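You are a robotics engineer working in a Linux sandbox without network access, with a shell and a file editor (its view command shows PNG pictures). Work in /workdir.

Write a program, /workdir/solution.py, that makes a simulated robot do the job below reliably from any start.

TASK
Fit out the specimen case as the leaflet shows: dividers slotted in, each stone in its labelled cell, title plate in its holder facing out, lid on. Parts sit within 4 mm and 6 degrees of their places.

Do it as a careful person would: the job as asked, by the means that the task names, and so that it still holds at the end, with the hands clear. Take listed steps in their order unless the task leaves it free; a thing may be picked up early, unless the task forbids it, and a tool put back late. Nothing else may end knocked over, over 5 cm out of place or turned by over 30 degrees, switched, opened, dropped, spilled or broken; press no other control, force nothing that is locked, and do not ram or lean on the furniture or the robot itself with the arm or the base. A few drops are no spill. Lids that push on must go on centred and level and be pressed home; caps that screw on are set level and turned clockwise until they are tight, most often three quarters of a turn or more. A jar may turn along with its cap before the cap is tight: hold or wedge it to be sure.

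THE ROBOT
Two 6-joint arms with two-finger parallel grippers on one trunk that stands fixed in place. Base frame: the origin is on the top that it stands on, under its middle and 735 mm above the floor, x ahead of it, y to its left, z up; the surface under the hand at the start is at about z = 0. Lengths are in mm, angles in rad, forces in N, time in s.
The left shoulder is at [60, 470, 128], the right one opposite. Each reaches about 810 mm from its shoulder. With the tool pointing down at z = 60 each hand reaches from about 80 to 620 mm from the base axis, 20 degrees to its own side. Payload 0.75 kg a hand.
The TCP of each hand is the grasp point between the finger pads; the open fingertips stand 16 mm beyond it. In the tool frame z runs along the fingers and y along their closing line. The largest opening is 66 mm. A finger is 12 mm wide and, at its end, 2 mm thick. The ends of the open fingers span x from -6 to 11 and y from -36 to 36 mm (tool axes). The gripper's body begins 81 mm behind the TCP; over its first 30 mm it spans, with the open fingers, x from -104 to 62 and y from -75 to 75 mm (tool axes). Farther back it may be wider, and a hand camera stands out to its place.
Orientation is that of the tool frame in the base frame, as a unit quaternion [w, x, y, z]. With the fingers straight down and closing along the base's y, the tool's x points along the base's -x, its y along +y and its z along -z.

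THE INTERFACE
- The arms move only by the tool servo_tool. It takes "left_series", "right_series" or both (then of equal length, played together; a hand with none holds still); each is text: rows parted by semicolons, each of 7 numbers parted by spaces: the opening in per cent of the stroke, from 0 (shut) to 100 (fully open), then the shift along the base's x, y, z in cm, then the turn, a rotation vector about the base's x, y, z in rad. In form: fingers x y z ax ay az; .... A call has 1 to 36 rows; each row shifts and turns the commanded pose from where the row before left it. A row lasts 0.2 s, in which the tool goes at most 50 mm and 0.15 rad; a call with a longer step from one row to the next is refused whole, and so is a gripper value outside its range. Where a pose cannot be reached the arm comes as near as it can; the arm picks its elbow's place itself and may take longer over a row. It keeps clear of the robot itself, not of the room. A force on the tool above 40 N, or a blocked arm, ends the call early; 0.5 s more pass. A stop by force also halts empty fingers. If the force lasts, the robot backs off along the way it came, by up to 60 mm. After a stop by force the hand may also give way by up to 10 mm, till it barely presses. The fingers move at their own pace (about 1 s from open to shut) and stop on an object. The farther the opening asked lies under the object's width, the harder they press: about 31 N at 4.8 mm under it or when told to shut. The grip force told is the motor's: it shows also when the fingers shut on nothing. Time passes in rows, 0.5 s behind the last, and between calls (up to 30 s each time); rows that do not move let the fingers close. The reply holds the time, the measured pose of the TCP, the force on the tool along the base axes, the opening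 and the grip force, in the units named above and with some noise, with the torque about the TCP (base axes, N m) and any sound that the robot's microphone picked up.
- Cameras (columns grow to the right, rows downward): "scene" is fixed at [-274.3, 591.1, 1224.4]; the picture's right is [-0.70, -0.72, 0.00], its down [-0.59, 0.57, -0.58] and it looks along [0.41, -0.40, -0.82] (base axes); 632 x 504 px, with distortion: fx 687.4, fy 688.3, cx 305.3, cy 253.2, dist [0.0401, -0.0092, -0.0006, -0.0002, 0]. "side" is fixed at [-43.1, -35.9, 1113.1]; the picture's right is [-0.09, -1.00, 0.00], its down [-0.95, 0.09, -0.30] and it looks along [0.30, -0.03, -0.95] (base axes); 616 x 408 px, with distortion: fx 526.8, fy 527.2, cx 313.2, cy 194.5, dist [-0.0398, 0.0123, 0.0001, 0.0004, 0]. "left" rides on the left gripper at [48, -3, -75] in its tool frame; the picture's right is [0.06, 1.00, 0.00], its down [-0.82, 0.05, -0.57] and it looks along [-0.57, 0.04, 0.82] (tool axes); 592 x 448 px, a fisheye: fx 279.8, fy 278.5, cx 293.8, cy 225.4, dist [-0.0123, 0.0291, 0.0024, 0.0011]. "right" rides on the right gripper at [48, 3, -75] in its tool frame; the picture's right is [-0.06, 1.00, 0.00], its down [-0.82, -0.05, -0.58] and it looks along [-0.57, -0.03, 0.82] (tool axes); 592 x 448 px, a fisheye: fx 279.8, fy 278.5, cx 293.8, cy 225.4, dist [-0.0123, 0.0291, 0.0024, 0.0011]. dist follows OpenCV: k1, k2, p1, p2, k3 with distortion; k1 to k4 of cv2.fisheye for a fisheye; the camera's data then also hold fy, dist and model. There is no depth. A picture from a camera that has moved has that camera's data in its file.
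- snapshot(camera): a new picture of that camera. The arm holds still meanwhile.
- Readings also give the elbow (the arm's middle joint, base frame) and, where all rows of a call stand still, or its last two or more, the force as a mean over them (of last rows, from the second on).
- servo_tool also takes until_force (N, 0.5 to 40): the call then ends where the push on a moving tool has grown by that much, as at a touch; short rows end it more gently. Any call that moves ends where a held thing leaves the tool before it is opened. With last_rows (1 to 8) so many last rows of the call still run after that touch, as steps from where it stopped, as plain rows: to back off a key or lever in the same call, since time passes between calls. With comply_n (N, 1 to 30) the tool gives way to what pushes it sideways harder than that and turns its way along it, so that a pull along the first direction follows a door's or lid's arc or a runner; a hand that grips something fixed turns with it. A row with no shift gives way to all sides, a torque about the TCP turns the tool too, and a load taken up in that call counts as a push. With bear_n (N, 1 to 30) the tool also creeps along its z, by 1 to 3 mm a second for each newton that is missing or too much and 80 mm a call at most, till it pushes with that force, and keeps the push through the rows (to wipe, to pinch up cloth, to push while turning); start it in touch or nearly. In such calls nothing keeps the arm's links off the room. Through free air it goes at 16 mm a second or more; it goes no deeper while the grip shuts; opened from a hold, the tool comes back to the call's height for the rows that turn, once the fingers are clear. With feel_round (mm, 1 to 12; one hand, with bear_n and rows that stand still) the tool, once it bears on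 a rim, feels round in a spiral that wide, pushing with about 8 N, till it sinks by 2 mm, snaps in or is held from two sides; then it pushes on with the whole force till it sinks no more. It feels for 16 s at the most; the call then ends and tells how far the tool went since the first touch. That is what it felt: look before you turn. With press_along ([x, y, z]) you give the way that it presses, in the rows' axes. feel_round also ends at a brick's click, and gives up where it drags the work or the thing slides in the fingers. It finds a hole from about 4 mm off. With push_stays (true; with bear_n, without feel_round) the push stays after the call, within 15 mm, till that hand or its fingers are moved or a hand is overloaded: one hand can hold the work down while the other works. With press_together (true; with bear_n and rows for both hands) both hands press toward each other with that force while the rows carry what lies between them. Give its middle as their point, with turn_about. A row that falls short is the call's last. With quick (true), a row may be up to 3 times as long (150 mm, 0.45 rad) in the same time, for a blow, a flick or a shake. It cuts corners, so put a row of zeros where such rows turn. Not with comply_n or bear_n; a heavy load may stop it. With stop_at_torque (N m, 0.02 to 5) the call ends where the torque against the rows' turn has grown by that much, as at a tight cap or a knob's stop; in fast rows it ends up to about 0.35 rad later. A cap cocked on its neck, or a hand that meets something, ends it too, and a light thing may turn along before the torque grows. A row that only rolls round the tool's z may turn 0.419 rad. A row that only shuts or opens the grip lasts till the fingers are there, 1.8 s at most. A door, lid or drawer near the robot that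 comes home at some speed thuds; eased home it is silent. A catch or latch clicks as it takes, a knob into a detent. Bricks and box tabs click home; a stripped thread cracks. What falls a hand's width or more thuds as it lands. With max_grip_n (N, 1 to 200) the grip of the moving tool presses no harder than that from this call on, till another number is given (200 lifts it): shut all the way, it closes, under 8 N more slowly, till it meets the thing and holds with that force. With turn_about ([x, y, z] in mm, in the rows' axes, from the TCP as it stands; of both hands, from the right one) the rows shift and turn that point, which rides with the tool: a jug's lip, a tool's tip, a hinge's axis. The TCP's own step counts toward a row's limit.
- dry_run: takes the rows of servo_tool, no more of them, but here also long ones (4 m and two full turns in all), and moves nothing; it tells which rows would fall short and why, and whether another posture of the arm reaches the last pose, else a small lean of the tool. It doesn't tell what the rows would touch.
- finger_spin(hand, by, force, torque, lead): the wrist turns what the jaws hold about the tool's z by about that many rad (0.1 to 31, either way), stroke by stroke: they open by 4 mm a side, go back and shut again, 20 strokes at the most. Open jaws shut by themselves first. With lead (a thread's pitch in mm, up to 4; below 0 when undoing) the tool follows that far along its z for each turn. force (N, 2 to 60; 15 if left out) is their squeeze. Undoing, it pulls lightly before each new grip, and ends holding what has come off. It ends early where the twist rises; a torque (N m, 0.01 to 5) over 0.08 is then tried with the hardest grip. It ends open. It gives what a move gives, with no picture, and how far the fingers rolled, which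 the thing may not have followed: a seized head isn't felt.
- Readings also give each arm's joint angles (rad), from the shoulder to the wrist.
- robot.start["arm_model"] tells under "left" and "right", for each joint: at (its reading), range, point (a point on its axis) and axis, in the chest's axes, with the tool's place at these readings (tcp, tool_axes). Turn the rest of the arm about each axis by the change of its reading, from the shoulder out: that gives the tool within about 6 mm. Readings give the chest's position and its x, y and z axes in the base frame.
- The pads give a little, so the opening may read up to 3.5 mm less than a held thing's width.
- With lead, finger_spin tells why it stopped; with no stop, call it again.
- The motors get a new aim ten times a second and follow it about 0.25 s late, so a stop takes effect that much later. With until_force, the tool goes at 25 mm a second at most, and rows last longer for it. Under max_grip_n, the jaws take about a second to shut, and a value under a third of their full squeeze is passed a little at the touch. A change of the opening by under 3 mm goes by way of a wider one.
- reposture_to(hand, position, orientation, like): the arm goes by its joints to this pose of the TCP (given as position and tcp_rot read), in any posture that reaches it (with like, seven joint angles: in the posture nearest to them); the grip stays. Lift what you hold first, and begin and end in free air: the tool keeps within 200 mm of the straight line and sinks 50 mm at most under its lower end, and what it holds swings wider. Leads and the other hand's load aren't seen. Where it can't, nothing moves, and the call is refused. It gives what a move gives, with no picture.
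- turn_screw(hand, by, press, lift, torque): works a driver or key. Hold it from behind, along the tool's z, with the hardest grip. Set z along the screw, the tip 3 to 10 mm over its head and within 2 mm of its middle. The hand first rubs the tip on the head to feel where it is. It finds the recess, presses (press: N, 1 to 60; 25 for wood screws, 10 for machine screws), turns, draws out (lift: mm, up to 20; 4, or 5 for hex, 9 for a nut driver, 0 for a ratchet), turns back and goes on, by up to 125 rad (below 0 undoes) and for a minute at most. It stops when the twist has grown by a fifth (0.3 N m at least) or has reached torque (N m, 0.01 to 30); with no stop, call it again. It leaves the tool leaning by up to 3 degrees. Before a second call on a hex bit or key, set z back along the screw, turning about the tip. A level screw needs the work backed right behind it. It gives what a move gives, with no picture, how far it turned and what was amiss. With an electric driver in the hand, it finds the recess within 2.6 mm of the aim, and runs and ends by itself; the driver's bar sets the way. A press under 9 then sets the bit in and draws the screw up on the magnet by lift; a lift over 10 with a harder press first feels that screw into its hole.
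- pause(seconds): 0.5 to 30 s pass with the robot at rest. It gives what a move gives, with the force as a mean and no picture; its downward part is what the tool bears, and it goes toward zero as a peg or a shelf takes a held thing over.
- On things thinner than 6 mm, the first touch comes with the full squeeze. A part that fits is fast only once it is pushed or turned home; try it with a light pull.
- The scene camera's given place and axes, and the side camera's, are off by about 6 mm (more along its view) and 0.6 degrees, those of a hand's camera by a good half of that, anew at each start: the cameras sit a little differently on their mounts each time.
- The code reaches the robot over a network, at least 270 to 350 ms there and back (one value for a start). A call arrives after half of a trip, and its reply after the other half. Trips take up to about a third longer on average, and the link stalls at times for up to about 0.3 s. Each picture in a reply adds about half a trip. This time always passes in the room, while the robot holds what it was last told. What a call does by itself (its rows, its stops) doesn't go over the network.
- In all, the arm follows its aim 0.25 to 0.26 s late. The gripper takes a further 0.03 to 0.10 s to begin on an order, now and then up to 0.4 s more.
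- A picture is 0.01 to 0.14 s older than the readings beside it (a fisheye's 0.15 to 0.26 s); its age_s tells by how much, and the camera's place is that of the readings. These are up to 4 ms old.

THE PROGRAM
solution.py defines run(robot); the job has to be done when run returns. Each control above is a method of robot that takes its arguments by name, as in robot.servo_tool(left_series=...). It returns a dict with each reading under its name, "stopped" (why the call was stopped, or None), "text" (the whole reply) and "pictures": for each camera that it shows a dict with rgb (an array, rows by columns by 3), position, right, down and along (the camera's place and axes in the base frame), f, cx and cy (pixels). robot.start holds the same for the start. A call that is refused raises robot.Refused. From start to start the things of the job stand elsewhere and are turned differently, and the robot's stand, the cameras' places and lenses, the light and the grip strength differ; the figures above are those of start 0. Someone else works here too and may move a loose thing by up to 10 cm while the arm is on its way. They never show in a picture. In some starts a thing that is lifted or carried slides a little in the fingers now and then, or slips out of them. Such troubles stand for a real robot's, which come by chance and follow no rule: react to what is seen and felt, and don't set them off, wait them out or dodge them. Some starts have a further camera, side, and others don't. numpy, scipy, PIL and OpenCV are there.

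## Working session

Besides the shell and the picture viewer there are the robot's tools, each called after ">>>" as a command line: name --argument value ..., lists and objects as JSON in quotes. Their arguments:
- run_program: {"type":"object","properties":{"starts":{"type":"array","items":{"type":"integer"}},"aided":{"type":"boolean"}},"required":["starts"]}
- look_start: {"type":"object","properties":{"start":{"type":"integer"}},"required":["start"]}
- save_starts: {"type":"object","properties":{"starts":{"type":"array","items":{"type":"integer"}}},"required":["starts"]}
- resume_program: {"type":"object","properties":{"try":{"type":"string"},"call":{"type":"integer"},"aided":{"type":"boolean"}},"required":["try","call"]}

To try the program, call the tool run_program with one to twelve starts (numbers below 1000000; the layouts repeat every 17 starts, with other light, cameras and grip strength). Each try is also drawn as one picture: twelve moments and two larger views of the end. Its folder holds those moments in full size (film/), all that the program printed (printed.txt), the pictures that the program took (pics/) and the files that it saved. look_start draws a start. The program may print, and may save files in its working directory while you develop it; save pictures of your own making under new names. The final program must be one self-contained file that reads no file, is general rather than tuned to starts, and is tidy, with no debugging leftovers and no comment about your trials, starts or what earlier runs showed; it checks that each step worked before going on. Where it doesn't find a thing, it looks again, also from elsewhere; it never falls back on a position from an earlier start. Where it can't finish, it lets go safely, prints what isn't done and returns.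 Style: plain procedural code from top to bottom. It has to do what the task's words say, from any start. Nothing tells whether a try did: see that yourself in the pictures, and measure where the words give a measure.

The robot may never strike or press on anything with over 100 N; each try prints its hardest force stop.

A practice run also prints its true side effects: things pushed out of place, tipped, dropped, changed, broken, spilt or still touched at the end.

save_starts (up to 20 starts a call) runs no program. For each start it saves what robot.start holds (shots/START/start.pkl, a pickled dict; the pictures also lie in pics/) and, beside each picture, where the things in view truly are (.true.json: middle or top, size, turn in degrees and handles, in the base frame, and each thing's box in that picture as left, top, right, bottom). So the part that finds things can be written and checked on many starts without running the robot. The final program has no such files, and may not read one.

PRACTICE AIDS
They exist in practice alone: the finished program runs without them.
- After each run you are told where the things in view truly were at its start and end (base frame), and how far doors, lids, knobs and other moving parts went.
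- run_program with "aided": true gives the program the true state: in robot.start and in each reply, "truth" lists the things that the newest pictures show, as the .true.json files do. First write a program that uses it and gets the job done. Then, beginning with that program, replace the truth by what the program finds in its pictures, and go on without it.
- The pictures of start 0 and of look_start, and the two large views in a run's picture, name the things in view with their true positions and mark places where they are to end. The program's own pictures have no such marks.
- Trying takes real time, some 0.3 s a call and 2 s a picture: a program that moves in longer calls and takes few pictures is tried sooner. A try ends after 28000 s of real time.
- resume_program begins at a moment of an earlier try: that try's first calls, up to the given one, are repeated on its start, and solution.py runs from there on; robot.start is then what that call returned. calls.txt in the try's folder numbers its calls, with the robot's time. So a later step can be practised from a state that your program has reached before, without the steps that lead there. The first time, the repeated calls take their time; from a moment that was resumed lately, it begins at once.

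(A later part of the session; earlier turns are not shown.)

>>> run_program --starts '[120,121,122,123,124,125,126,131,132,135]'

```text
start 120: the program ran to its end; ended at 1252 s after 482 calls; force stops 0; side effects: none; picture: runs/018_start120/film.png
truly, at the start (base frame, mm): specimen case middle [397.0, 50.0, 35.0], turned -90.0 degrees; short divider middle [520.0, -250.0, 22.0], turned -90.0 degrees; short divider middle [480.0, -250.0, 22.0], turned -90.0 degrees; short divider middle [440.0, -250.0, 22.0], turned -90.0 degrees; long divider middle [250.0, 345.0, 22.0], turned -90.0 degrees; long divider middle [305.0, 345.0, 22.0], turned -90.0 degrees; amethyst cluster middle [573.0, -294.0, 14.0], turned 139.0 degrees; pyrite cube middle [306.0, -255.0, 22.0], turned -120.0 degrees; malachite pebble middle [179.0, 126.0, 10.0], turned 82.0 degrees; quartz crystal middle [263.0, -443.0, 10.0], turned 85.0 degrees; jasper pebble middle [364.0, -307.0, 21.0], turned -89.0 degrees; fossil ammonite middle [147.0, -172.0, 8.0], turned 36.0 degrees; sodalite stone middle [378.0, -210.0, 22.0], turned -168.0 degrees; sulphur lump middle [275.0, -121.0, 22.0], turned -79.0 degrees; obsidian stone middle [280.0, -200.0, 20.0], turned -75.0 degrees; rose quartz middle [90.0, -306.0, 13.0], turned -56.0 degrees
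truly, at the end (base frame, mm): specimen case middle [397.0, 50.0, 35.0], turned -90.0 degrees; short divider middle [400.0, -12.0, 32.0], turned 0.0 degrees; short divider middle [400.0, 50.0, 32.0], turned -180.0 degrees; short divider middle [400.0, 112.0, 32.0], turned 0.0 degrees; long divider middle [432.0, 50.0, 32.0], turned 90.0 degrees; long divider middle [369.0, 50.0, 32.0], turned -90.0 degrees; amethyst cluster middle [461.0, 141.0, 33.0], turned -84.0 degrees; pyrite cube middle [460.0, 81.0, 32.0], turned 0.0 degrees; malachite pebble middle [454.0, 22.0, 29.0], turned 136.0 degrees; quartz crystal middle [466.0, -46.0, 29.0], turned -90.0 degrees; jasper pebble middle [398.0, 145.0, 31.0], turned -97.0 degrees; fossil ammonite middle [399.0, 82.0, 27.0], turned 129.0 degrees; sodalite stone middle [397.0, 18.0, 32.0], turned 72.0 degrees; sulphur lump middle [400.0, -41.0, 32.0], turned -81.0 degrees; obsidian stone middle [336.0, 143.0, 30.0], turned 0.0 degrees; rose quartz middle [338.0, 83.0, 32.0], turned 129.0 degrees
[310] ammonite: the ammonite has slipped out of the fingers
[482] The case is fitted out and closed.

start 121: the program ran to its end; ended at 1173 s after 442 calls; force stops 0; side effects: none; picture: runs/018_start121/film.png
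truly, at the start (base frame, mm): specimen case middle [397.0, 50.0, 35.0], turned -90.0 degrees; short divider middle [520.0, -250.0, 22.0], turned -90.0 degrees; short divider middle [480.0, -250.0, 22.0], turned -90.0 degrees; short divider middle [440.0, -250.0, 22.0], turned -90.0 degrees; long divider middle [250.0, 345.0, 22.0], turned -90.0 degrees; long divider middle [305.0, 345.0, 22.0], turned -90.0 degrees; amethyst cluster middle [407.0, -429.0, 14.0], turned 49.0 degrees; pyrite cube middle [348.0, -482.0, 13.0], turned -102.0 degrees; malachite pebble middle [624.0, -264.0, 11.0], turned -7.0 degrees; quartz crystal middle [337.0, -278.0, 19.0], turned -93.0 degrees; jasper pebble middle [478.0, -384.0, 21.0], turned -157.0 degrees; fossil ammonite middle [247.0, 178.0, 17.0], turned 97.0 degrees; sodalite stone middle [378.0, -210.0, 22.0], turned -168.0 degrees; sulphur lump middle [232.0, -441.0, 13.0], turned 22.0 degrees; obsidian stone middle [144.0, -53.0, 11.0], turned -156.0 degrees; rose quartz middle [164.0, -369.0, 13.0], turned -42.0 degrees
truly, at the end (base frame, mm): specimen case middle [397.0, 50.0, 35.0], turned -90.0 degrees; short divider middle [400.0, -12.0, 32.0], turned 0.0 degrees; short divider middle [400.0, 112.0, 32.0], turned 0.0 degrees; short divider middle [400.0, 50.0, 32.0], turned -180.0 degrees; long divider middle [431.0, 50.0, 32.0], turned 90.0 degrees; long divider middle [369.0, 50.0, 32.0], turned -90.0 degrees; amethyst cluster middle [460.0, 143.0, 33.0], turned 95.0 degrees; pyrite cube middle [463.0, 86.0, 32.0], turned 41.0 degrees; malachite pebble middle [463.0, 18.0, 30.0], turned 45.0 degrees; quartz crystal middle [461.0, -45.0, 29.0], turned -91.0 degrees; jasper pebble middle [398.0, 144.0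, 31.0], turned -84.0 degrees; fossil ammonite middle [402.0, 85.0, 27.0], turned -110.0 degrees; sodalite stone middle [397.0, 19.0, 32.0], turned 72.0 degrees; sulphur lump middle [398.0, -42.0, 32.0], turned -63.0 degrees; obsidian stone middle [336.0, 141.0, 30.0], turned -169.0 degrees; rose quartz middle [337.0, 83.0, 32.0], turned -162.0 degrees
[442] The case is fitted out and closed.

start 122: the program ran to its end; ended at 1193 s after 462 calls; force stops 0; side effects: none; picture: runs/018_start122/film.png
truly, at the start (base frame, mm): specimen case middle [402.0, -115.0, 35.0], turned -4.0 degrees; short divider middle [520.0, -350.0, 22.0], turned -90.0 degrees; short divider middle [480.0, -350.0, 22.0], turned -90.0 degrees; short divider middle [440.0, -350.0, 22.0], turned -90.0 degrees; long divider middle [250.0, 245.0, 22.0], turned -90.0 degrees; long divider middle [305.0, 245.0, 22.0], turned -90.0 degrees; amethyst cluster middle [179.0, -185.0, 14.0], turned -31.0 degrees; pyrite cube middle [207.0, -448.0, 17.0], turned -119.0 degrees; malachite pebble middle [150.0, -114.0, 11.0], turned -108.0 degrees; quartz crystal middle [164.0, 49.0, 10.0], turned -40.0 degrees; jasper pebble middle [389.0, -412.0, 21.0], turned -149.0 degrees; fossil ammonite middle [214.0, -380.0, 15.0], turned -111.0 degrees; sodalite stone middle [159.0, -334.0, 13.0], turned -92.0 degrees; sulphur lump middle [579.0, -376.0, 13.0], turned -62.0 degrees; obsidian stone middle [366.0, -538.0, 11.0], turned 165.0 degrees; rose quartz middle [392.0, -266.0, 22.0], turned 72.0 degrees
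truly, at the end (base frame, mm): specimen case middle [402.0, -115.0, 35.0], turned -4.0 degrees; short divider middle [465.0, -116.0, 32.0], turned -94.0 degrees; short divider middle [341.0, -108.0, 32.0], turned -94.0 degrees; short divider middle [402.0, -112.0, 32.0], turned -94.0 degrees; long divider middle [404.0, -81.0, 32.0], turned 176.0 degrees; long divider middle [401.0, -142.0, 32.0], turned 176.0 degrees; amethyst cluster middle [315.0, -44.0, 33.0], turned 3.0 degrees; pyrite cube middle [372.0, -49.0, 32.0], turned 156.0 degrees; malachite pebble middle [437.0, -55.0, 30.0], turned 84.0 degrees; quartz crystal middle [497.0, -62.0, 29.0], turned -116.0 degrees; jasper pebble middle [309.0, -108.0, 31.0], turned -3.0 degrees; fossil ammonite middle [373.0, -109.0, 27.0], turned -65.0 degrees; sodalite stone middle [429.0, -114.0, 32.0], turned -31.0 degrees; sulphur lump middle [495.0, -119.0, 32.0], turned 57.0 degrees; obsidian stone middle [306.0, -169.0, 30.0], turned -93.0 degrees; rose quartz middle [367.0, -171.0, 32.0], turned 77.0 degrees
[297] sulphur: the sulphur has slipped out of the fingers
[378] carnelian: the carnelian has slipped out of the fingers
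[462] The case is fitted out and closed.

start 123: the program ran to its end; ended at 1166 s after 444 calls; force stops 0; side effects: none; picture: runs/018_start123/film.png
truly, at the start (base frame, mm): specimen case middle [397.0, 50.0, 35.0], turned -90.0 degrees; short divider middle [520.0, -250.0, 22.0], turned -90.0 degrees; short divider middle [480.0, -250.0, 22.0], turned -90.0 degrees; short divider middle [440.0, -250.0, 22.0], turned -90.0 degrees; long divider middle [250.0, 345.0, 22.0], turned -90.0 degrees; long divider middle [305.0, 345.0, 22.0], turned -90.0 degrees; amethyst cluster middle [633.0, -200.0, 14.0], turned 72.0 degrees; pyrite cube middle [128.0, -193.0, 13.0], turned 16.0 degrees; malachite pebble middle [681.0, -307.0, 11.0], turned -127.0 degrees; quartz crystal middle [130.0, -118.0, 10.0], turned -122.0 degrees; jasper pebble middle [388.0, -300.0, 21.0], turned -34.0 degrees; fossil ammonite middle [289.0, -134.0, 17.0], turned 26.0 degrees; sodalite stone middle [378.0, -210.0, 22.0], turned -168.0 degrees; sulphur lump middle [244.0, 75.0, 22.0], turned -91.0 degrees; obsidian stone middle [637.0, -251.0, 11.0], turned 2.0 degrees; rose quartz middle [390.0, -469.0, 13.0], turned -140.0 degrees
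truly, at the end (base frame, mm): specimen case middle [397.0, 50.0, 35.0], turned -90.0 degrees; short divider middle [400.0, -12.0, 32.0], turned 0.0 degrees; short divider middle [400.0, 112.0, 32.0], turned 0.0 degrees; short divider middle [400.0, 50.0, 32.0], turned -180.0 degrees; long divider middle [369.0, 50.0, 32.0], turned -90.0 degrees; long divider middle [431.0, 50.0, 32.0], turned 90.0 degrees; amethyst cluster middle [460.0, 143.0, 33.0], turned 87.0 degrees; pyrite cube middle [476.0, 92.0, 32.0], turned 94.0 degrees; malachite pebble middle [462.0, 17.0, 30.0], turned -135.0 degrees; quartz crystal middle [458.0, -50.0, 29.0], turned -112.0 degrees; jasper pebble middle [398.0, 142.0, 31.0], turned 85.0 degrees; fossil ammonite middle [397.0, 80.0, 27.0], turned -5.0 degrees; sodalite stone middle [398.0, 19.0, 32.0], turned 71.0 degrees; sulphur lump middle [399.0, -43.0, 32.0], turned -64.0 degrees; obsidian stone middle [334.0, 146.0, 30.0], turned 106.0 degrees; rose quartz middle [338.0, 82.0, 32.0], turned -79.0 degrees
[444] The case is fitted out and closed.

start 124: the program ran to its end; ended at 1223 s after 466 calls; force stops 0; side effects: none; picture: runs/018_start124/film.png
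truly, at the start (base frame, mm): specimen case middle [397.0, 50.0, 35.0], turned -90.0 degrees; short divider middle [520.0, -250.0, 22.0], turned -90.0 degrees; short divider middle [480.0, -250.0, 22.0], turned -90.0 degrees; short divider middle [440.0, -250.0, 22.0], turned -90.0 degrees; long divider middle [250.0, 345.0, 22.0], turned -90.0 degrees; long divider middle [305.0, 345.0, 22.0], turned -90.0 degrees; amethyst cluster middle [575.0, -239.0, 14.0], turned -102.0 degrees; pyrite cube middle [170.0, -68.0, 13.0], turned 124.0 degrees; malachite pebble middle [77.0, -312.0, 11.0], turned 97.0 degrees; quartz crystal middle [254.0, -333.0, 19.0], turned 162.0 degrees; jasper pebble middle [340.0, -461.0, 12.0], turned -114.0 degrees; fossil ammonite middle [170.0, 204.0, 8.0], turned -80.0 degrees; sodalite stone middle [40.0, -216.0, 13.0], turned 100.0 degrees; sulphur lump middle [354.0, -146.0, 22.0], turned -169.0 degrees; obsidian stone middle [417.0, -445.0, 11.0], turned 75.0 degrees; rose quartz middle [146.0, -188.0, 13.0], turned -146.0 degrees
truly, at the end (base frame, mm): specimen case middle [397.0, 50.0, 35.0], turned -90.0 degrees; short divider middle [400.0, -12.0, 32.0], turned 0.0 degrees; short divider middle [400.0, 50.0, 32.0], turned 180.0 degrees; short divider middle [400.0, 111.0, 32.0], turned 0.0 degrees; long divider middle [431.0, 50.0, 32.0], turned 90.0 degrees; long divider middle [369.0, 50.0, 32.0], turned -90.0 degrees; amethyst cluster middle [460.0, 140.0, 33.0], turned -81.0 degrees; pyrite cube middle [458.0, 80.0, 32.0], turned -180.0 degrees; malachite pebble middle [462.0, 17.0, 30.0], turned -161.0 degrees; quartz crystal middle [460.0, -41.0, 29.0], turned 90.0 degrees; jasper pebble middle [397.0, 143.0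, 31.0], turned -85.0 degrees; fossil ammonite middle [398.0, 81.0, 27.0], turned -69.0 degrees; sodalite stone middle [397.0, 20.0, 32.0], turned -81.0 degrees; sulphur lump middle [400.0, -43.0, 32.0], turned 99.0 degrees; obsidian stone middle [336.0, 144.0, 30.0], turned -179.0 degrees; rose quartz middle [336.0, 81.0, 32.0], turned 106.0 degrees
[466] The case is fitted out and closed.

start 125: the program ran to its end; ended at 1221 s after 474 calls; force stops 0; side effects: none; picture: runs/018_start125/film.png
truly, at the start (base frame, mm): specimen case middle [353.0, 90.0, 35.0], turned -5.0 degrees; short divider middle [470.0, -250.0, 22.0], turned -90.0 degrees; short divider middle [430.0, -250.0, 22.0], turned -90.0 degrees; short divider middle [390.0, -250.0, 22.0], turned -90.0 degrees; long divider middle [200.0, 345.0, 22.0], turned -90.0 degrees; long divider middle [255.0, 345.0, 22.0], turned -90.0 degrees; amethyst cluster middle [256.0, -66.0, 23.0], turned -161.0 degrees; pyrite cube middle [324.0, -144.0, 22.0], turned 43.0 degrees; malachite pebble middle [105.0, 65.0, 11.0], turned -10.0 degrees; quartz crystal middle [265.0, -437.0, 10.0], turned 156.0 degrees; jasper pebble middle [404.0, -92.0, 21.0], turned -1.0 degrees; fossil ammonite middle [195.0, -206.0, 17.0], turned 122.0 degrees; sodalite stone middle [328.0, -210.0, 22.0], turned -168.0 degrees; sulphur lump middle [66.0, 159.0, 13.0], turned -162.0 degrees; obsidian stone middle [175.0, 43.0, 20.0], turned -22.0 degrees; rose quartz middle [127.0, -325.0, 13.0], turned 151.0 degrees
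truly, at the end (base frame, mm): specimen case middle [353.0, 89.0, 35.0], turned -5.0 degrees; short divider middle [291.0, 98.0, 32.0], turned -95.0 degrees; short divider middle [415.0, 87.0, 32.0], turned -95.0 degrees; short divider middle [353.0, 92.0, 32.0], turned 85.0 degrees; long divider middle [350.0, 62.0, 32.0], turned 175.0 degrees; long divider middle [356.0, 123.0, 32.0], turned -5.0 degrees; amethyst cluster middle [268.0, 164.0, 33.0], turned -177.0 degrees; pyrite cube middle [327.0, 158.0, 32.0], turned 85.0 degrees; malachite pebble middle [390.0, 150.0, 30.0], turned 83.0 degrees; quartz crystal middle [446.0, 145.0, 29.0], turned 175.0 degrees; jasper pebble middle [259.0, 100.0, 31.0], turned -68.0 degrees; fossil ammonite middle [321.0, 95.0, 27.0], turned -66.0 degrees; sodalite stone middle [385.0, 89.0, 32.0], turned 68.0 degrees; sulphur lump middle [445.0, 85.0, 32.0], turned -179.0 degrees; obsidian stone middle [254.0, 40.0, 30.0], turned -86.0 degrees; rose quartz middle [316.0, 30.0, 32.0], turned 9.0 degrees
[139] first short divider: the first short divider does not go into its slots
[172] second short divider: the second short divider does not go into its slots
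[461] lid: the lid does not go in between the walls
[474] The case is fitted out and closed.

start 126: the program ran to its end; ended at 1241 s after 466 calls; force stops 0; side effects: none; picture: runs/018_start126/film.png
truly, at the start (base frame, mm): specimen case middle [397.0, 50.0, 35.0], turned -90.0 degrees; short divider middle [520.0, -250.0, 22.0], turned -90.0 degrees; short divider middle [480.0, -250.0, 22.0], turned -90.0 degrees; short divider middle [440.0, -250.0, 22.0], turned -90.0 degrees; long divider middle [250.0, 345.0, 22.0], turned -90.0 degrees; long divider middle [305.0, 345.0, 22.0], turned -90.0 degrees; amethyst cluster middle [385.0, -352.0, 23.0], turned -45.0 degrees; pyrite cube middle [195.0, -357.0, 12.0], turned -78.0 degrees; malachite pebble middle [591.0, -234.0, 11.0], turned -146.0 degrees; quartz crystal middle [201.0, -54.0, 10.0], turned 107.0 degrees; jasper pebble middle [364.0, -275.0, 21.0], turned 128.0 degrees; fossil ammonite middle [350.0, -143.0, 17.0], turned 144.0 degrees; sodalite stone middle [169.0, 12.0, 13.0], turned -153.0 degrees; sulphur lump middle [266.0, -335.0, 22.0], turned -154.0 degrees; obsidian stone middle [341.0, -463.0, 11.0], turned 111.0 degrees; rose quartz middle [411.0, -468.0, 13.0], turned -151.0 degrees
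truly, at the end (base frame, mm): specimen case middle [397.0, 50.0, 35.0], turned -90.0 degrees; short divider middle [400.0, -12.0, 32.0], turned 0.0 degrees; short divider middle [400.0, 112.0, 32.0], turned -180.0 degrees; short divider middle [400.0, 50.0, 32.0], turned -180.0 degrees; long divider middle [431.0, 50.0, 32.0], turned -90.0 degrees; long divider middle [369.0, 50.0, 32.0], turned -90.0 degrees; amethyst cluster middle [460.0, 140.0, 33.0], turned -83.0 degrees; pyrite cube middle [464.0, 84.0, 31.0], turned 45.0 degrees; malachite pebble middle [460.0, 17.0, 30.0], turned -133.0 degrees; quartz crystal middle [461.0, -50.0, 29.0], turned -88.0 degrees; jasper pebble middle [400.0, 142.0, 31.0], turned 90.0 degrees; fossil ammonite middle [398.0, 81.0, 27.0], turned -136.0 degrees; sodalite stone middle [400.0, 18.0, 32.0], turned 161.0 degrees; sulphur lump middle [399.0, -42.0, 32.0], turned -82.0 degrees; obsidian stone middle [338.0, 142.0, 30.0], turned -172.0 degrees; rose quartz middle [337.0, 82.0, 32.0], turned 109.0 degrees
[466] The case is fitted out and closed.

start 131: the program ran to its end; ended at 1281 s after 493 calls; force stops 0; side effects: none; picture: runs/018_start131/film.png
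truly, at the start (base frame, mm): specimen case middle [397.0, 50.0, 35.0], turned -90.0 degrees; short divider middle [520.0, -250.0, 22.0], turned -90.0 degrees; short divider middle [480.0, -250.0, 22.0], turned -90.0 degrees; short divider middle [440.0, -250.0, 22.0], turned -90.0 degrees; long divider middle [250.0, 345.0, 22.0], turned -90.0 degrees; long divider middle [305.0, 345.0, 22.0], turned -90.0 degrees; amethyst cluster middle [181.0, -443.0, 14.0], turned -93.0 degrees; pyrite cube middle [140.0, -372.0, 13.0], turned -6.0 degrees; malachite pebble middle [582.0, -319.0, 11.0], turned -85.0 degrees; quartz crystal middle [167.0, 100.0, 10.0], turned 50.0 degrees; jasper pebble middle [204.0, -361.0, 16.0], turned 21.0 degrees; fossil ammonite middle [171.0, -201.0, 8.0], turned -56.0 degrees; sodalite stone middle [378.0, -210.0, 22.0], turned -168.0 degrees; sulphur lump middle [263.0, -353.0, 22.0], turned 58.0 degrees; obsidian stone middle [359.0, -408.0, 11.0], turned -85.0 degrees; rose quartz middle [95.0, -175.0, 13.0], turned -122.0 degrees
truly, at the end (base frame, mm): specimen case middle [397.0, 50.0, 35.0], turned -90.0 degrees; short divider middle [400.0, -12.0, 32.0], turned 0.0 degrees; short divider middle [400.0, 50.0, 32.0], turned 180.0 degrees; short divider middle [400.0, 112.0, 32.0], turned 0.0 degrees; long divider middle [432.0, 50.0, 32.0], turned 90.0 degrees; long divider middle [369.0, 50.0, 32.0], turned -90.0 degrees; amethyst cluster middle [463.0, 141.0, 33.0], turned 92.0 degrees; pyrite cube middle [461.0, 81.0, 32.0], turned 156.0 degrees; malachite pebble middle [461.0, 19.0, 30.0], turned -132.0 degrees; quartz crystal middle [462.0, -39.0, 29.0], turned 66.0 degrees; jasper pebble middle [398.0, 145.0,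 31.0], turned -89.0 degrees; fossil ammonite middle [399.0, 82.0, 27.0], turned -33.0 degrees; sodalite stone middle [397.0, 19.0, 32.0], turned 70.0 degrees; sulphur lump middle [399.0, -42.0, 32.0], turned 115.0 degrees; obsidian stone middle [338.0, 144.0, 30.0], turned 0.0 degrees; rose quartz middle [339.0, 82.0, 32.0], turned -14.0 degrees
[202] amethyst: the amethyst is not where it was
[493] The case is fitted out and closed.

start 132: the program ran to its end; ended at 1232 s after 477 calls; force stops 0; side effects: none; picture: runs/018_start132/film.png
truly, at the start (base frame, mm): specimen case middle [397.0, 50.0, 35.0], turned -90.0 degrees; short divider middle [520.0, -250.0, 22.0], turned -90.0 degrees; short divider middle [480.0, -250.0, 22.0], turned -90.0 degrees; short divider middle [440.0, -250.0, 22.0], turned -90.0 degrees; long divider middle [250.0, 345.0, 22.0], turned -90.0 degrees; long divider middle [305.0, 345.0, 22.0], turned -90.0 degrees; amethyst cluster middle [382.0, -363.0, 23.0], turned -159.0 degrees; pyrite cube middle [324.0, -123.0, 22.0], turned -128.0 degrees; malachite pebble middle [261.0, -172.0, 20.0], turned 5.0 degrees; quartz crystal middle [181.0, 183.0, 10.0], turned 84.0 degrees; jasper pebble middle [173.0, -359.0, 12.0], turned 116.0 degrees; fossil ammonite middle [281.0, -340.0, 17.0], turned 44.0 degrees; sodalite stone middle [181.0, -250.0, 13.0], turned 82.0 degrees; sulphur lump middle [324.0, -203.0, 22.0], turned 56.0 degrees; obsidian stone middle [566.0, -262.0, 11.0], turned 64.0 degrees; rose quartz middle [421.0, -468.0, 13.0], turned 69.0 degrees
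truly, at the end (base frame, mm): specimen case middle [397.0, 50.0, 35.0], turned -90.0 degrees; short divider middle [400.0, -12.0, 32.0], turned 0.0 degrees; short divider middle [400.0, 50.0, 32.0], turned 180.0 degrees; short divider middle [400.0, 112.0, 32.0], turned 0.0 degrees; long divider middle [431.0, 50.0, 32.0], turned 90.0 degrees; long divider middle [369.0, 50.0, 32.0], turned -90.0 degrees; amethyst cluster middle [460.0, 143.0, 33.0], turned -94.0 degrees; pyrite cube middle [458.0, 78.0, 32.0], turned 136.0 degrees; malachite pebble middle [460.0, 18.0, 30.0], turned 48.0 degrees; quartz crystal middle [461.0, -38.0, 29.0], turned 90.0 degrees; jasper pebble middle [398.0, 144.0, 31.0], turned -90.0 degrees; fossil ammonite middle [397.0, 81.0, 27.0], turned 87.0 degrees; sodalite stone middle [397.0, 19.0, 32.0], turned -106.0 degrees; sulphur lump middle [399.0, -44.0, 32.0], turned 99.0 degrees; obsidian stone middle [336.0, 142.0, 30.0], turned 6.0 degrees; rose quartz middle [335.0, 81.0, 32.0], turned -51.0 degrees
[272] quartz crystal: the quartz crystal is not seen in its place
[477] The case is fitted out and closed.

start 135: the program ran to its end; ended at 1170 s after 465 calls; force stops 0; side effects: none; picture: runs/018_start135/film.png
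truly, at the start (base frame, mm): specimen case middle [397.0, 50.0, 35.0], turned -90.0 degrees; short divider middle [520.0, -250.0, 22.0], turned -90.0 degrees; short divider middle [480.0, -250.0, 22.0], turned -90.0 degrees; short divider middle [440.0, -250.0, 22.0], turned -90.0 degrees; long divider middle [250.0, 345.0, 22.0], turned -90.0 degrees; long divider middle [305.0, 345.0, 22.0], turned -90.0 degrees; amethyst cluster middle [243.0, -308.0, 23.0], turned 163.0 degrees; pyrite cube middle [146.0, -355.0, 13.0], turned -160.0 degrees; malachite pebble middle [160.0, -260.0, 11.0], turned -145.0 degrees; quartz crystal middle [109.0, -33.0, 10.0], turned -121.0 degrees; jasper pebble middle [314.0, -397.0, 18.0], turned -117.0 degrees; fossil ammonite middle [253.0, 54.0, 17.0], turned -114.0 degrees; sodalite stone middle [378.0, -210.0, 22.0], turned -168.0 degrees; sulphur lump middle [208.0, -425.0, 13.0], turned -178.0 degrees; obsidian stone middle [119.0, -134.0, 11.0], turned 114.0 degrees; rose quartz middle [589.0, -273.0, 13.0], turned -8.0 degrees
truly, at the end (base frame, mm): specimen case middle [397.0, 50.0, 35.0], turned -90.0 degrees; short divider middle [400.0, -12.0, 32.0], turned 0.0 degrees; short divider middle [400.0, 112.0, 32.0], turned 0.0 degrees; short divider middle [400.0, 50.0, 32.0], turned -180.0 degrees; long divider middle [431.0, 50.0, 32.0], turned 90.0 degrees; long divider middle [369.0, 50.0, 32.0], turned -90.0 degrees; amethyst cluster middle [460.0, 142.0, 33.0], turned -98.0 degrees; pyrite cube middle [455.0, 88.0, 32.0], turned 6.0 degrees; malachite pebble middle [461.0, 20.0, 30.0], turned 25.0 degrees; quartz crystal middle [462.0, -40.0, 29.0], turned 91.0 degrees; jasper pebble middle [399.0, 142.0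, 31.0], turned -94.0 degrees; fossil ammonite middle [397.0, 81.0, 27.0], turned -19.0 degrees; sodalite stone middle [398.0, 16.0, 32.0], turned 69.0 degrees; sulphur lump middle [399.0, -44.0, 32.0], turned 96.0 degrees; obsidian stone middle [337.0, 144.0, 30.0], turned -178.0 degrees; rose quartz middle [338.0, 80.0, 32.0], turned 123.0 degrees
[465] The case is fitted out and closed.
```

```bash
cd /workdir/dev; export OMP_NUM_THREADS=1; cp -r ../parts ../parts_018; cat w4.py p3.py; python w4.py 18; cp ../v/a.png ../v/b.png; python p3.py 18
```

```text
"""last picture of each try (works without devlog)"""
import glob,sys,os,cv2,numpy as np,u
ims=[]
for d in sorted(glob.glob('/workdir/runs/%03d_start*'%int(sys.argv[1]))):
    f=sorted((f for f in glob.glob(d+'/pics/*t.png')),key=lambda f:int(os.path.basename(f).split('_')[0]))[-1]
    im=cv2.imread(f)[...,::-1];im=np.uint8(255*(im/255.)**.75)[10:300,100:490]
    im=cv2.resize(im,None,fx=1.25,fy=1.25,interpolation=cv2.INTER_CUBIC)
    ims.append(cv2.putText(im,d.split('_')[-1],(5,20),0,.6,(255,0,255),2))
u.save('a',u.grid(ims,4))
from rl import *
import sys
ims=[]
for d in runs(int(sys.argv[1])):
    L=load(d);ms={m[0]:m for m in L['marks']}
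    if 'title plate' not in ms: continue
    c=ms['title plate'][1]
    i=[k for k,(s,_) in enumerate(L['shots']) if s['call']<=c][-1];restore(ms['title plate'][2]);s=getshot(L,i)
    try: s=aligned(s)
    except Trouble: pass
    F=things['case']['pose']@shift(-106,0,14)@turn('z',-np.pi/2)@turn('x',-np.pi/2)
    im=plan_view(s,F,(110,64),.2)[0];im=np.uint8(255*(im/255).clip(0,1)**.55)
    for y in (-35,35): cv2.line(im,(int((55+y)*5),0),(int((55+y)*5),25),(255,0,0))
    for z in (27,17.5): cv2.line(im,(0,int((32-(z-14))*5)),(60,int((32-(z-14))*5)),(255,0,0))
    ims.append(cv2.putText(im,d[-8:]+' %d'%s['call'],(5,310),0,.6,(255,0,255),2))
u.save('a',u.grid(ims,3))
   aligned 0.9 [-0.2 -0.2 -0.2 -0.1  0.1 -0. ]
   aligned 0.85 [-0.3 -0.6  0.1 -0.1  0.2 -0.2]
   aligned 0.75 [-0.6  0.5 -1.1 -0.2  0.1  0.3]
   aligned 0.87 [ 0.2  0.4 -0.7 -0.   0.1 -0. ]
   aligned 0.9 [-0.3  0.1 -0.  -0.2  0.1 -0.1]
   aligned 0.72 [-0.2  0.8 -0.   0.  -0.1 -0. ]
   aligned 0.89 [-0.3  0.  -0.1 -0.1  0.2 -0. ]
   aligned 0.88 [-0.4  0.2 -0.5 -0.   0.2 -0.1]
   aligned 0.89 [-0.3  0.5 -0.6 -0.1  0.2 -0.2]
   aligned 0.88 [-0.1  0.4 -0.7 -0.  -0.1 -0.1]
```

View /workdir/v/b.png

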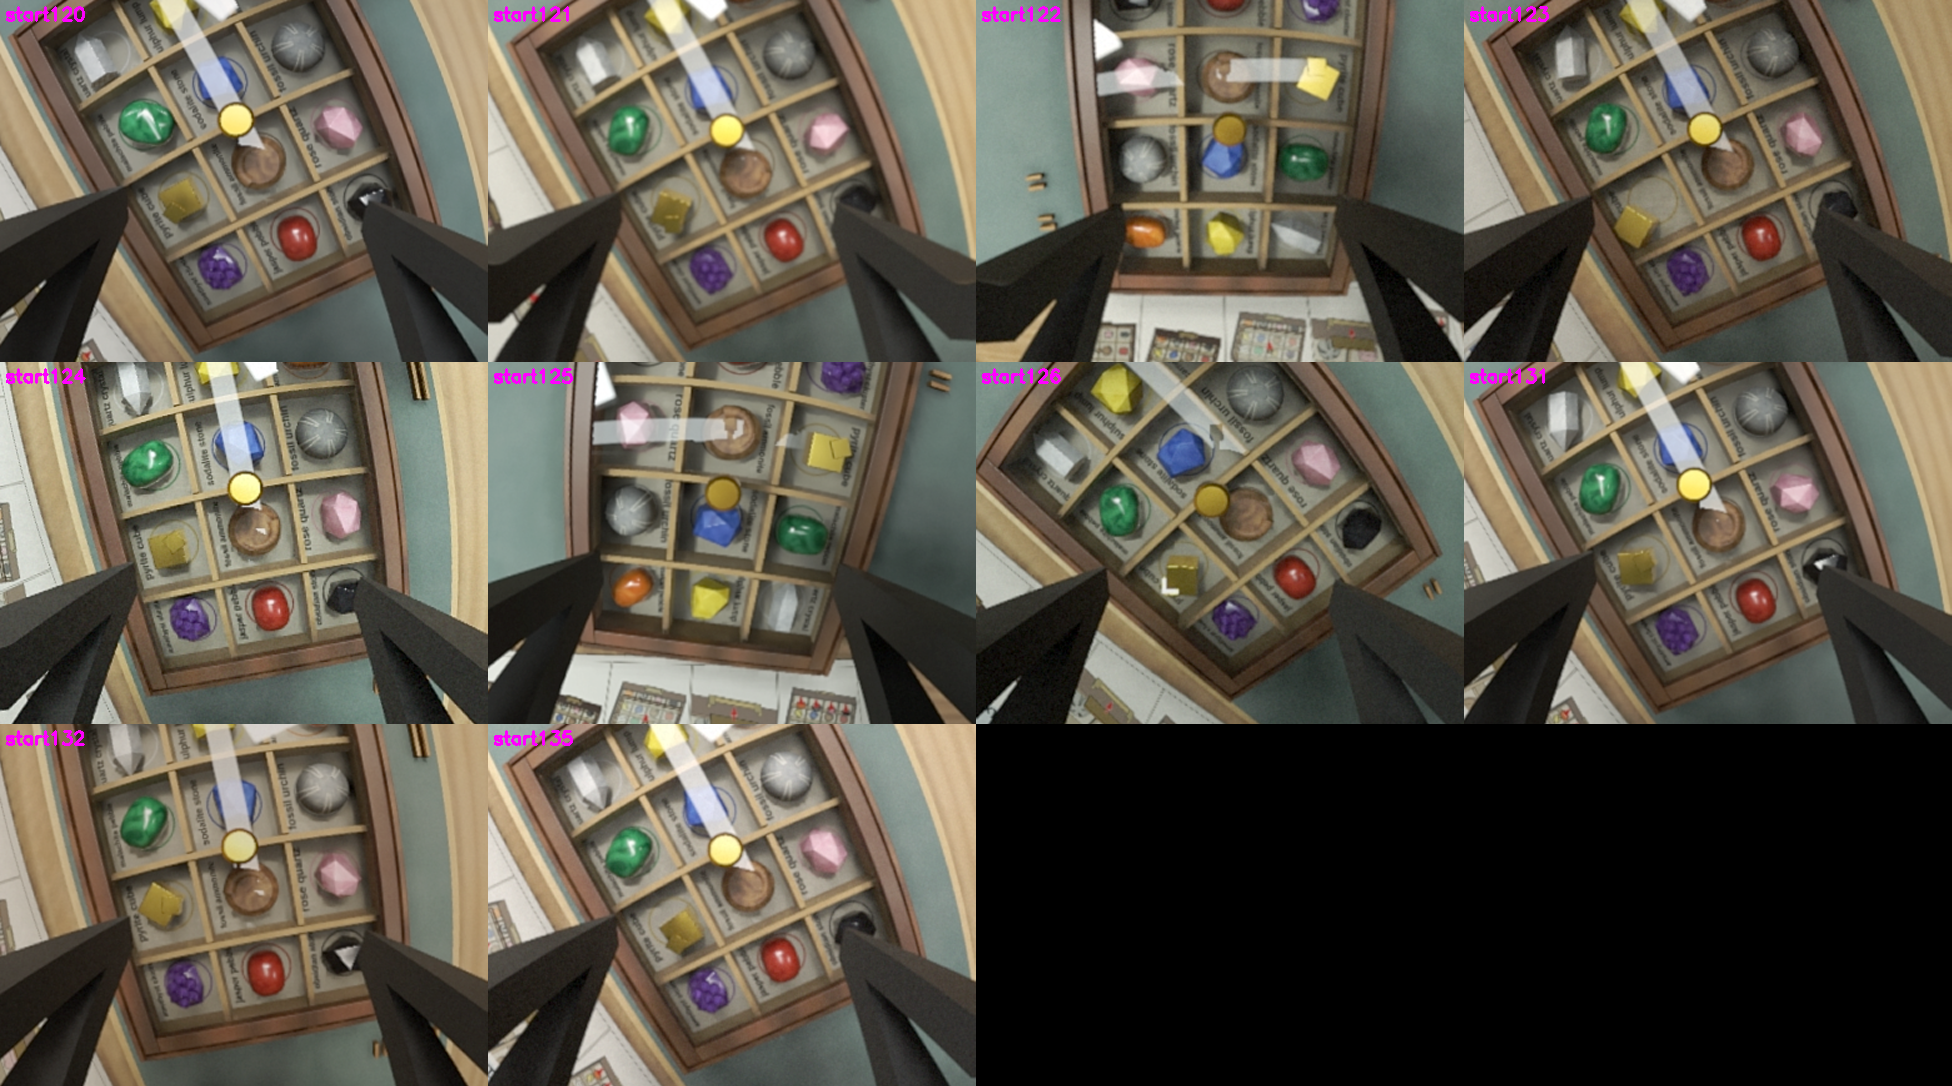

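View /workdir/v/a.png

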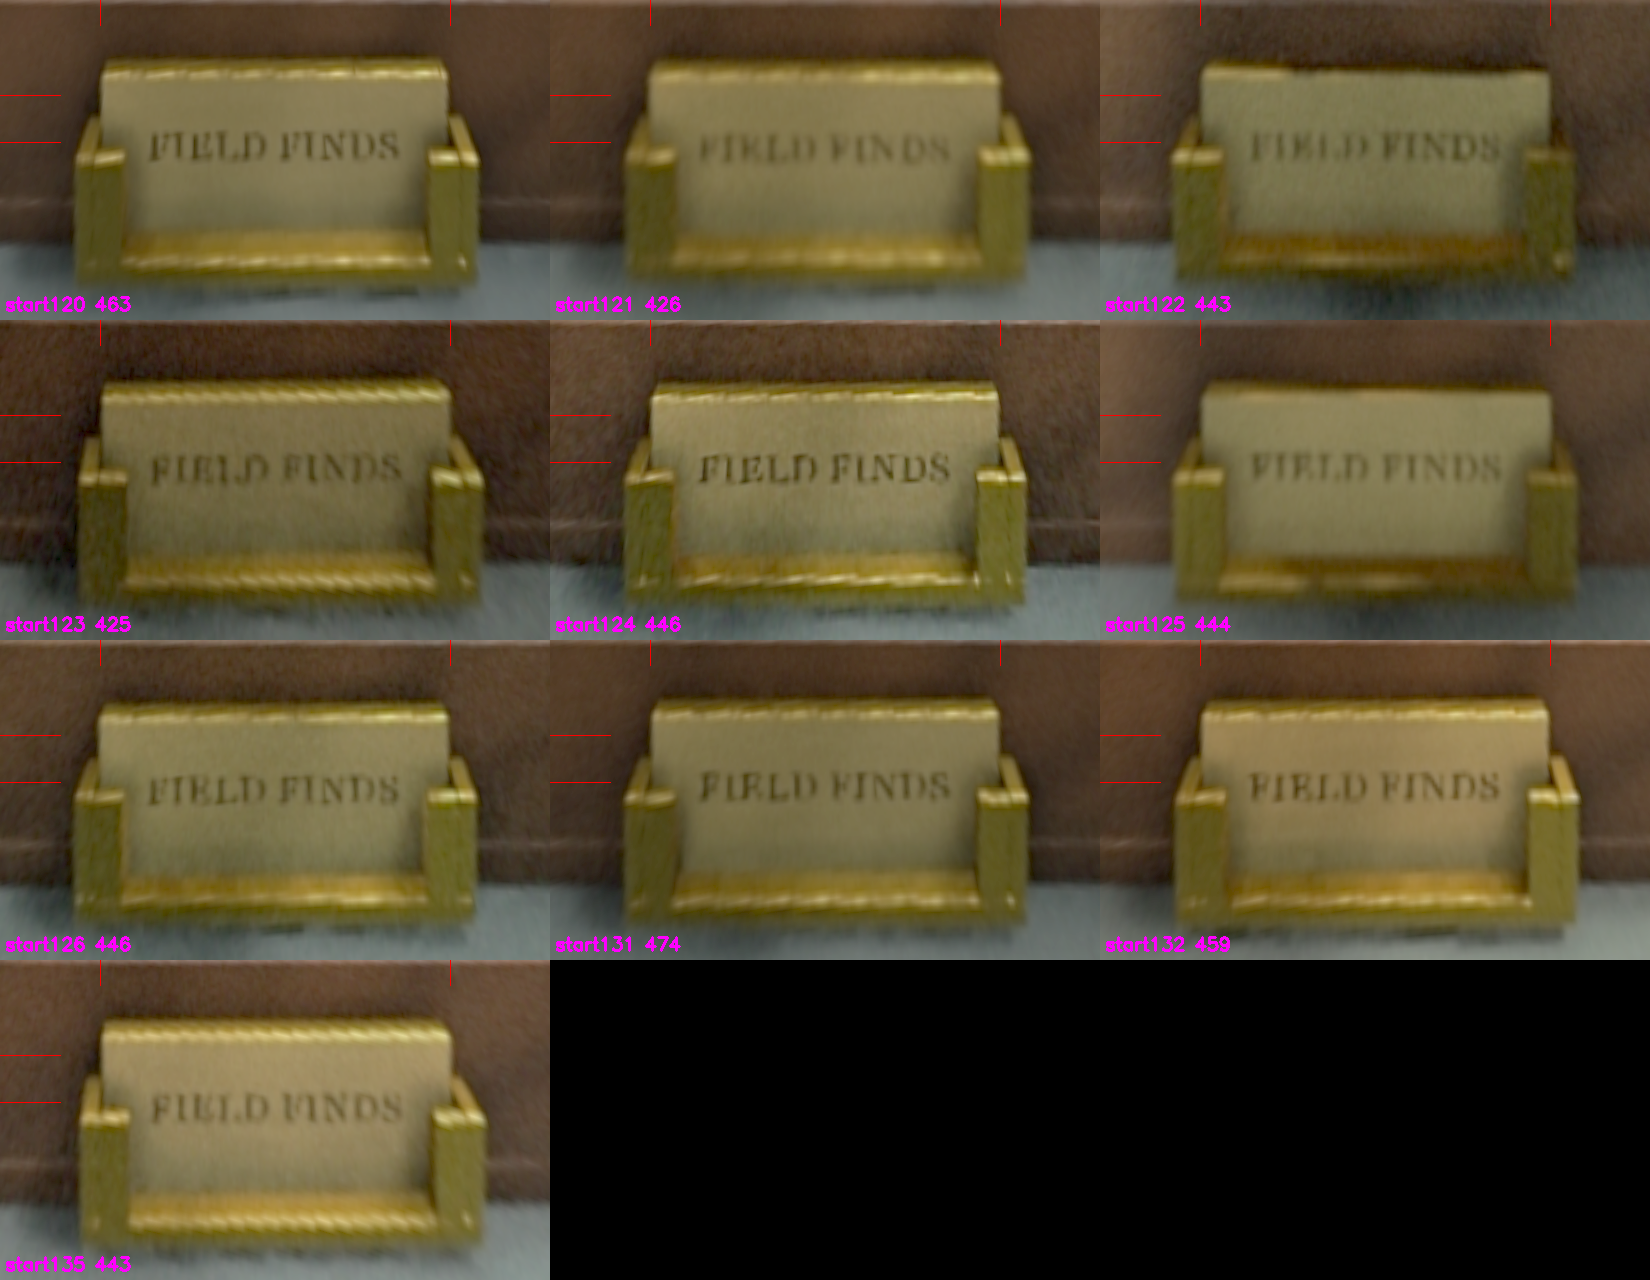

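View /workdir/runs/018_start123/film.png

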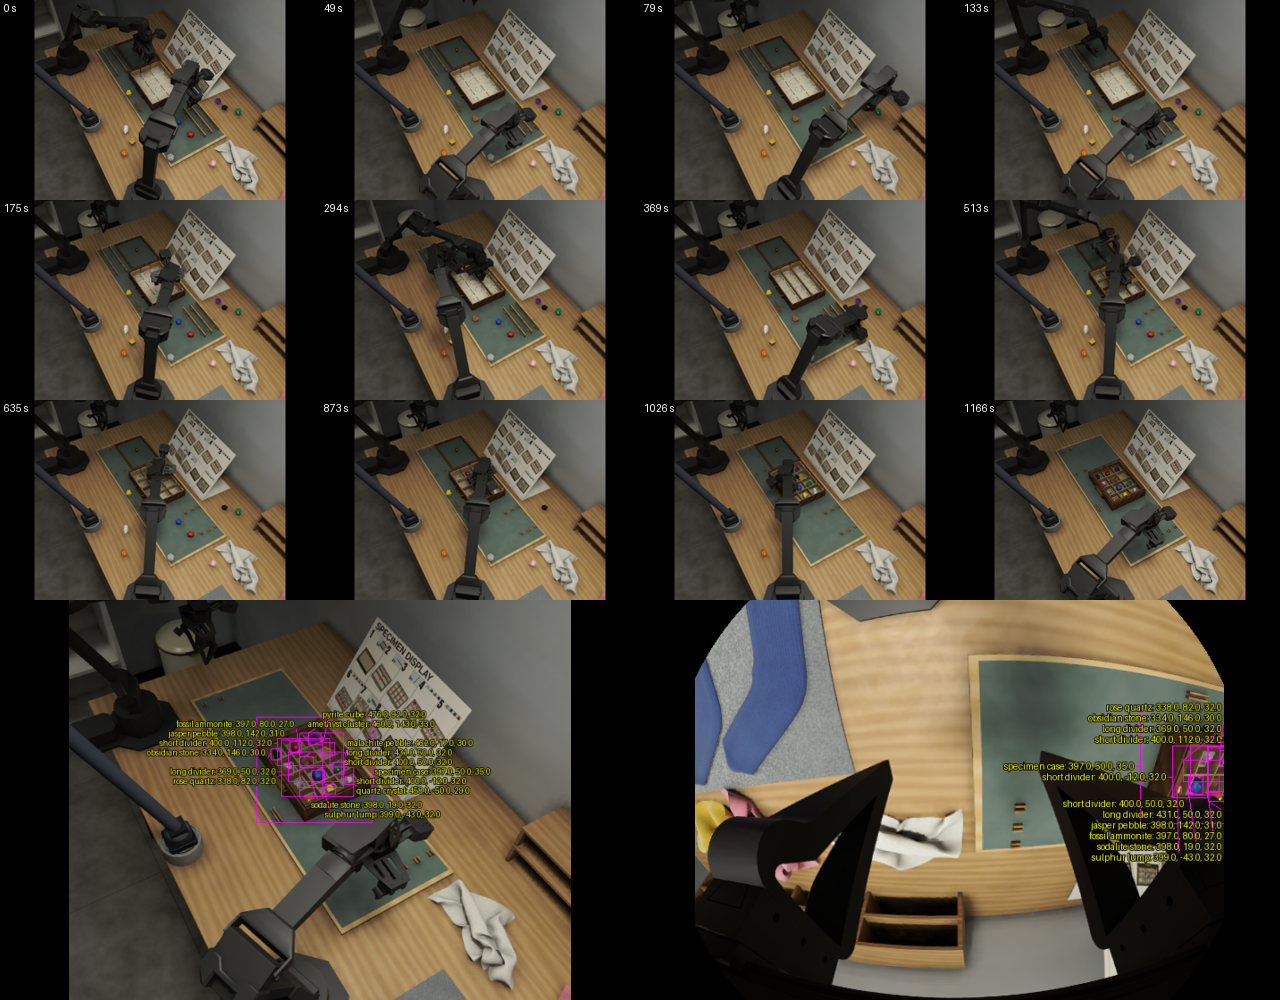

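```bash
cd /workdir/dev; export OMP_NUM_THREADS=1; ls ../runs/018_start123 | head -20; cat g8.py | head -40; grep -n -B12 -A6 "pyrite" ../runs/018_start123/diag.txt | tail -50
```

```text
calls.txt
diag.txt
film
film.png
log.pkl
pics
printed.txt
solution.py
"""stone grasps: tilt, where the stone's middle lies on the pad, outcome"""
from rl import *
import re,sys
rows=[]
for d in runs(*map(int,sys.argv[1:])):
    try: L=load(d)
    except Exception: continue
    lines=open(d+'/diag.txt').read().splitlines()
    for k,l in enumerate(lines):
        m=re.match(r'\s*(\d+)\s+grip (\w+) (.+) ([\d.]+) ([\d.]+)$',l)
        if not m or m[3] not in STONES: continue
        c=int(m[1]);h=m[2];n=m[3]
        i=[j for j,(s,_) in enumerate(L['shots']) if s['call']<=c][-1];restore(L['shots'][i][1]);s=getshot(L,i)
        try:
            import io,contextlib
            with contextlib.redirect_stdout(io.StringIO()): confirm(n,s)
        except Trouble: pass
        for a in arms.values(): a['held']=None
        readings(L,c-1);T=tool_pose(h);p=apply(inverse(T),things[n]['pose'][:3,3])
        bad=[x for x in lines[k+1:k+8] if ('not close' in x or 'slipped' in x) and int(x.split()[0])<=c+4]
        tilt=np.degrees(np.arccos(-T[2,2]))*np.sign(T[2,0])
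        w=things[n]['widths']
        rows.append((tilt,p[0]-3.7,16-p[2],float(m[4])-w.min(),bool(bad)))
        if bad or abs(tilt)>15: print(d[-12:],c,n[:8],'tilt %.0f across %.1f deep %.1f y %.1f extra width %.1f'%(tilt,p[0]-3.7,16-p[2],p[1],float(m[4])-w.min()),m[4],m[5],things[n]['pose'][:3,3].round(),bad[0][:70] if bad else '')
R=np.array(rows)
for lo,hi in ((0,6),(6,18),(18,30),(30,50)):
    s=(abs(R[:,0])>=lo)&(abs(R[:,0])<hi);print(lo,hi,s.sum(),R[s,4].sum())
1-  78   calibration 22 [11, 11] 2
2-  78   find mat 0.75 [381.  49.   9.] 0
3-  78   find leaflet 0.81 [571.  56.   0.] -3
4-  78   find lid 0.82 [438. 344.  17.] 0
5-  78   find first long divider 0.75 [308. 345.  22.] -90
6-  78   find second long divider 0.74 [253. 345.  21.] -90
7-  78   find first short divider 0.83 [ 479. -252.   22.] -90
8-  78   find second short divider 0.78 [ 440. -252.   21.] -90
9-  78   find third short divider 0.72 [ 519. -252.   22.] 90
10-  78   find title plate 0.77 [246. -30.  24.] -90
11-  87   amethyst 0.5 next 8.0/10.8 [ 633. -203.   14.]
12:  87   pyrite 3.3 next 4.5/7.6 [ 127. -192.   12.]
13-  87   malachite 1.1 next 8.0/12.4 [ 679. -310.   10.]
14-  87   quartz crystal 0.1 next 6.0/5.3 [ 132. -113.   10.]
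15-  87   jasper 0.8 next 8.0/13.8 [ 387. -302.   20.]
16-  87   ammonite 0.9 next 8.0/8.7 [ 288. -135.   17.]
17-  87   sodalite 1.4 next 8.0/12.1 [ 377. -210.   22.]
18-  87   sulphur 0.8 next 7.6/4.5 [246.  75.  22.]
--
139- 213   confirm amethyst 1.8
140- 213   options [(3.6, 'left', 50, False), (4.0, 'left', 45, False), (4.2, 'left', 39, False)]
141- 214   at grasp [-0.6  0.9  0.1  0.2  0.2 -0.1]
142- 215   grip left amethyst 30.0 28.3
143- 218   confirm case 0.76 [-0.8  0.6 -0.2  0.   0.1 -0.1]
144- 221   at [-0.5  0.7  1.   0.1  0.1 -0. ] 1.0
145- 224   aligned 0.75 [ 0.5 -0.6  0.5 -0.1 -0.1  0.1]
146- 224   in case amethyst 0.95
147- 224   seat True 1.0 33.0 [ -0.5  -0.9   0.1  -0.1  -0.2 -89.2]
148- 224 == [224] amethyst  (cpu 47)
149- 224   seat True 431.1 436.1 [-332.1 -274.2  -18.9   -0.2   -0.1   15.3]
150- 224   options [(7.8, 'left', 48, False), (7.8, 'right', 48, False), (11.2, 'left', 48, True), (8.8, 'right', 48, True), (8.2, 'left', 43, False), (8.2, 'right', 43, False), (11.7, 'left', 43, True), (9.3, 'right', 43, True), (8.8, 'right', 37, False), (9.8, 'right', 37, True)]
151: 226   confirm pyrite 3.9
152- 226   options [(8.3, 'right', 55, False), (9.3, 'right', 55, True), (7.8, 'right', 49, False), (8.8, 'right', 49, True), (8.8, 'right', 38, False), (9.8, 'right', 38, True)]
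153- 228   at grasp [ 0.   0.1 -0.5 -0.1  0.1  0. ]
154: 229   grip right pyrite 29.5 22.5
155- 233   confirm case 0.88 [ 0.7 -1.4  0.1 -0.2  0.   0.2]
156- 235   at [ 0.7 -0.1 -0.4 -0.  -0.2 -0.1] 16.0
157- 238   aligned 0.83 [0.4 0.9 0.3 0.1 0.  0.1]
158: 238   in case pyrite 1.12
159- 238   seat True 7.0 34.7 [  6.1   3.5   0.3   0.1  -0.1 -89.4]
160: 238 == [238] pyrite  (cpu 47)
161- 238   seat True 393.2 410.8 [ 218.5 -326.4  -18.8   -0.    -0.1   52.4]
162- 238   options [(7.4, 'right', 50, False), (10.8, 'right', 50, True), (7.7, 'right', 47, False), (11.0, 'right', 47, True), (8.3, 'right', 39, False)]
163- 240   confirm malachite 1.4
164- 240   options [(8.2, 'right', 51, False), (10.8, 'right', 51, True), (7.4, 'right', 50, False), (10.7, 'right', 50, True), (8.2, 'right', 39, False)]
165- 242   at grasp [ 0.3 -0.4 -0.6 -0.1 -0.1  0.1]
166- 243   grip right malachite 30.0 27.5
```

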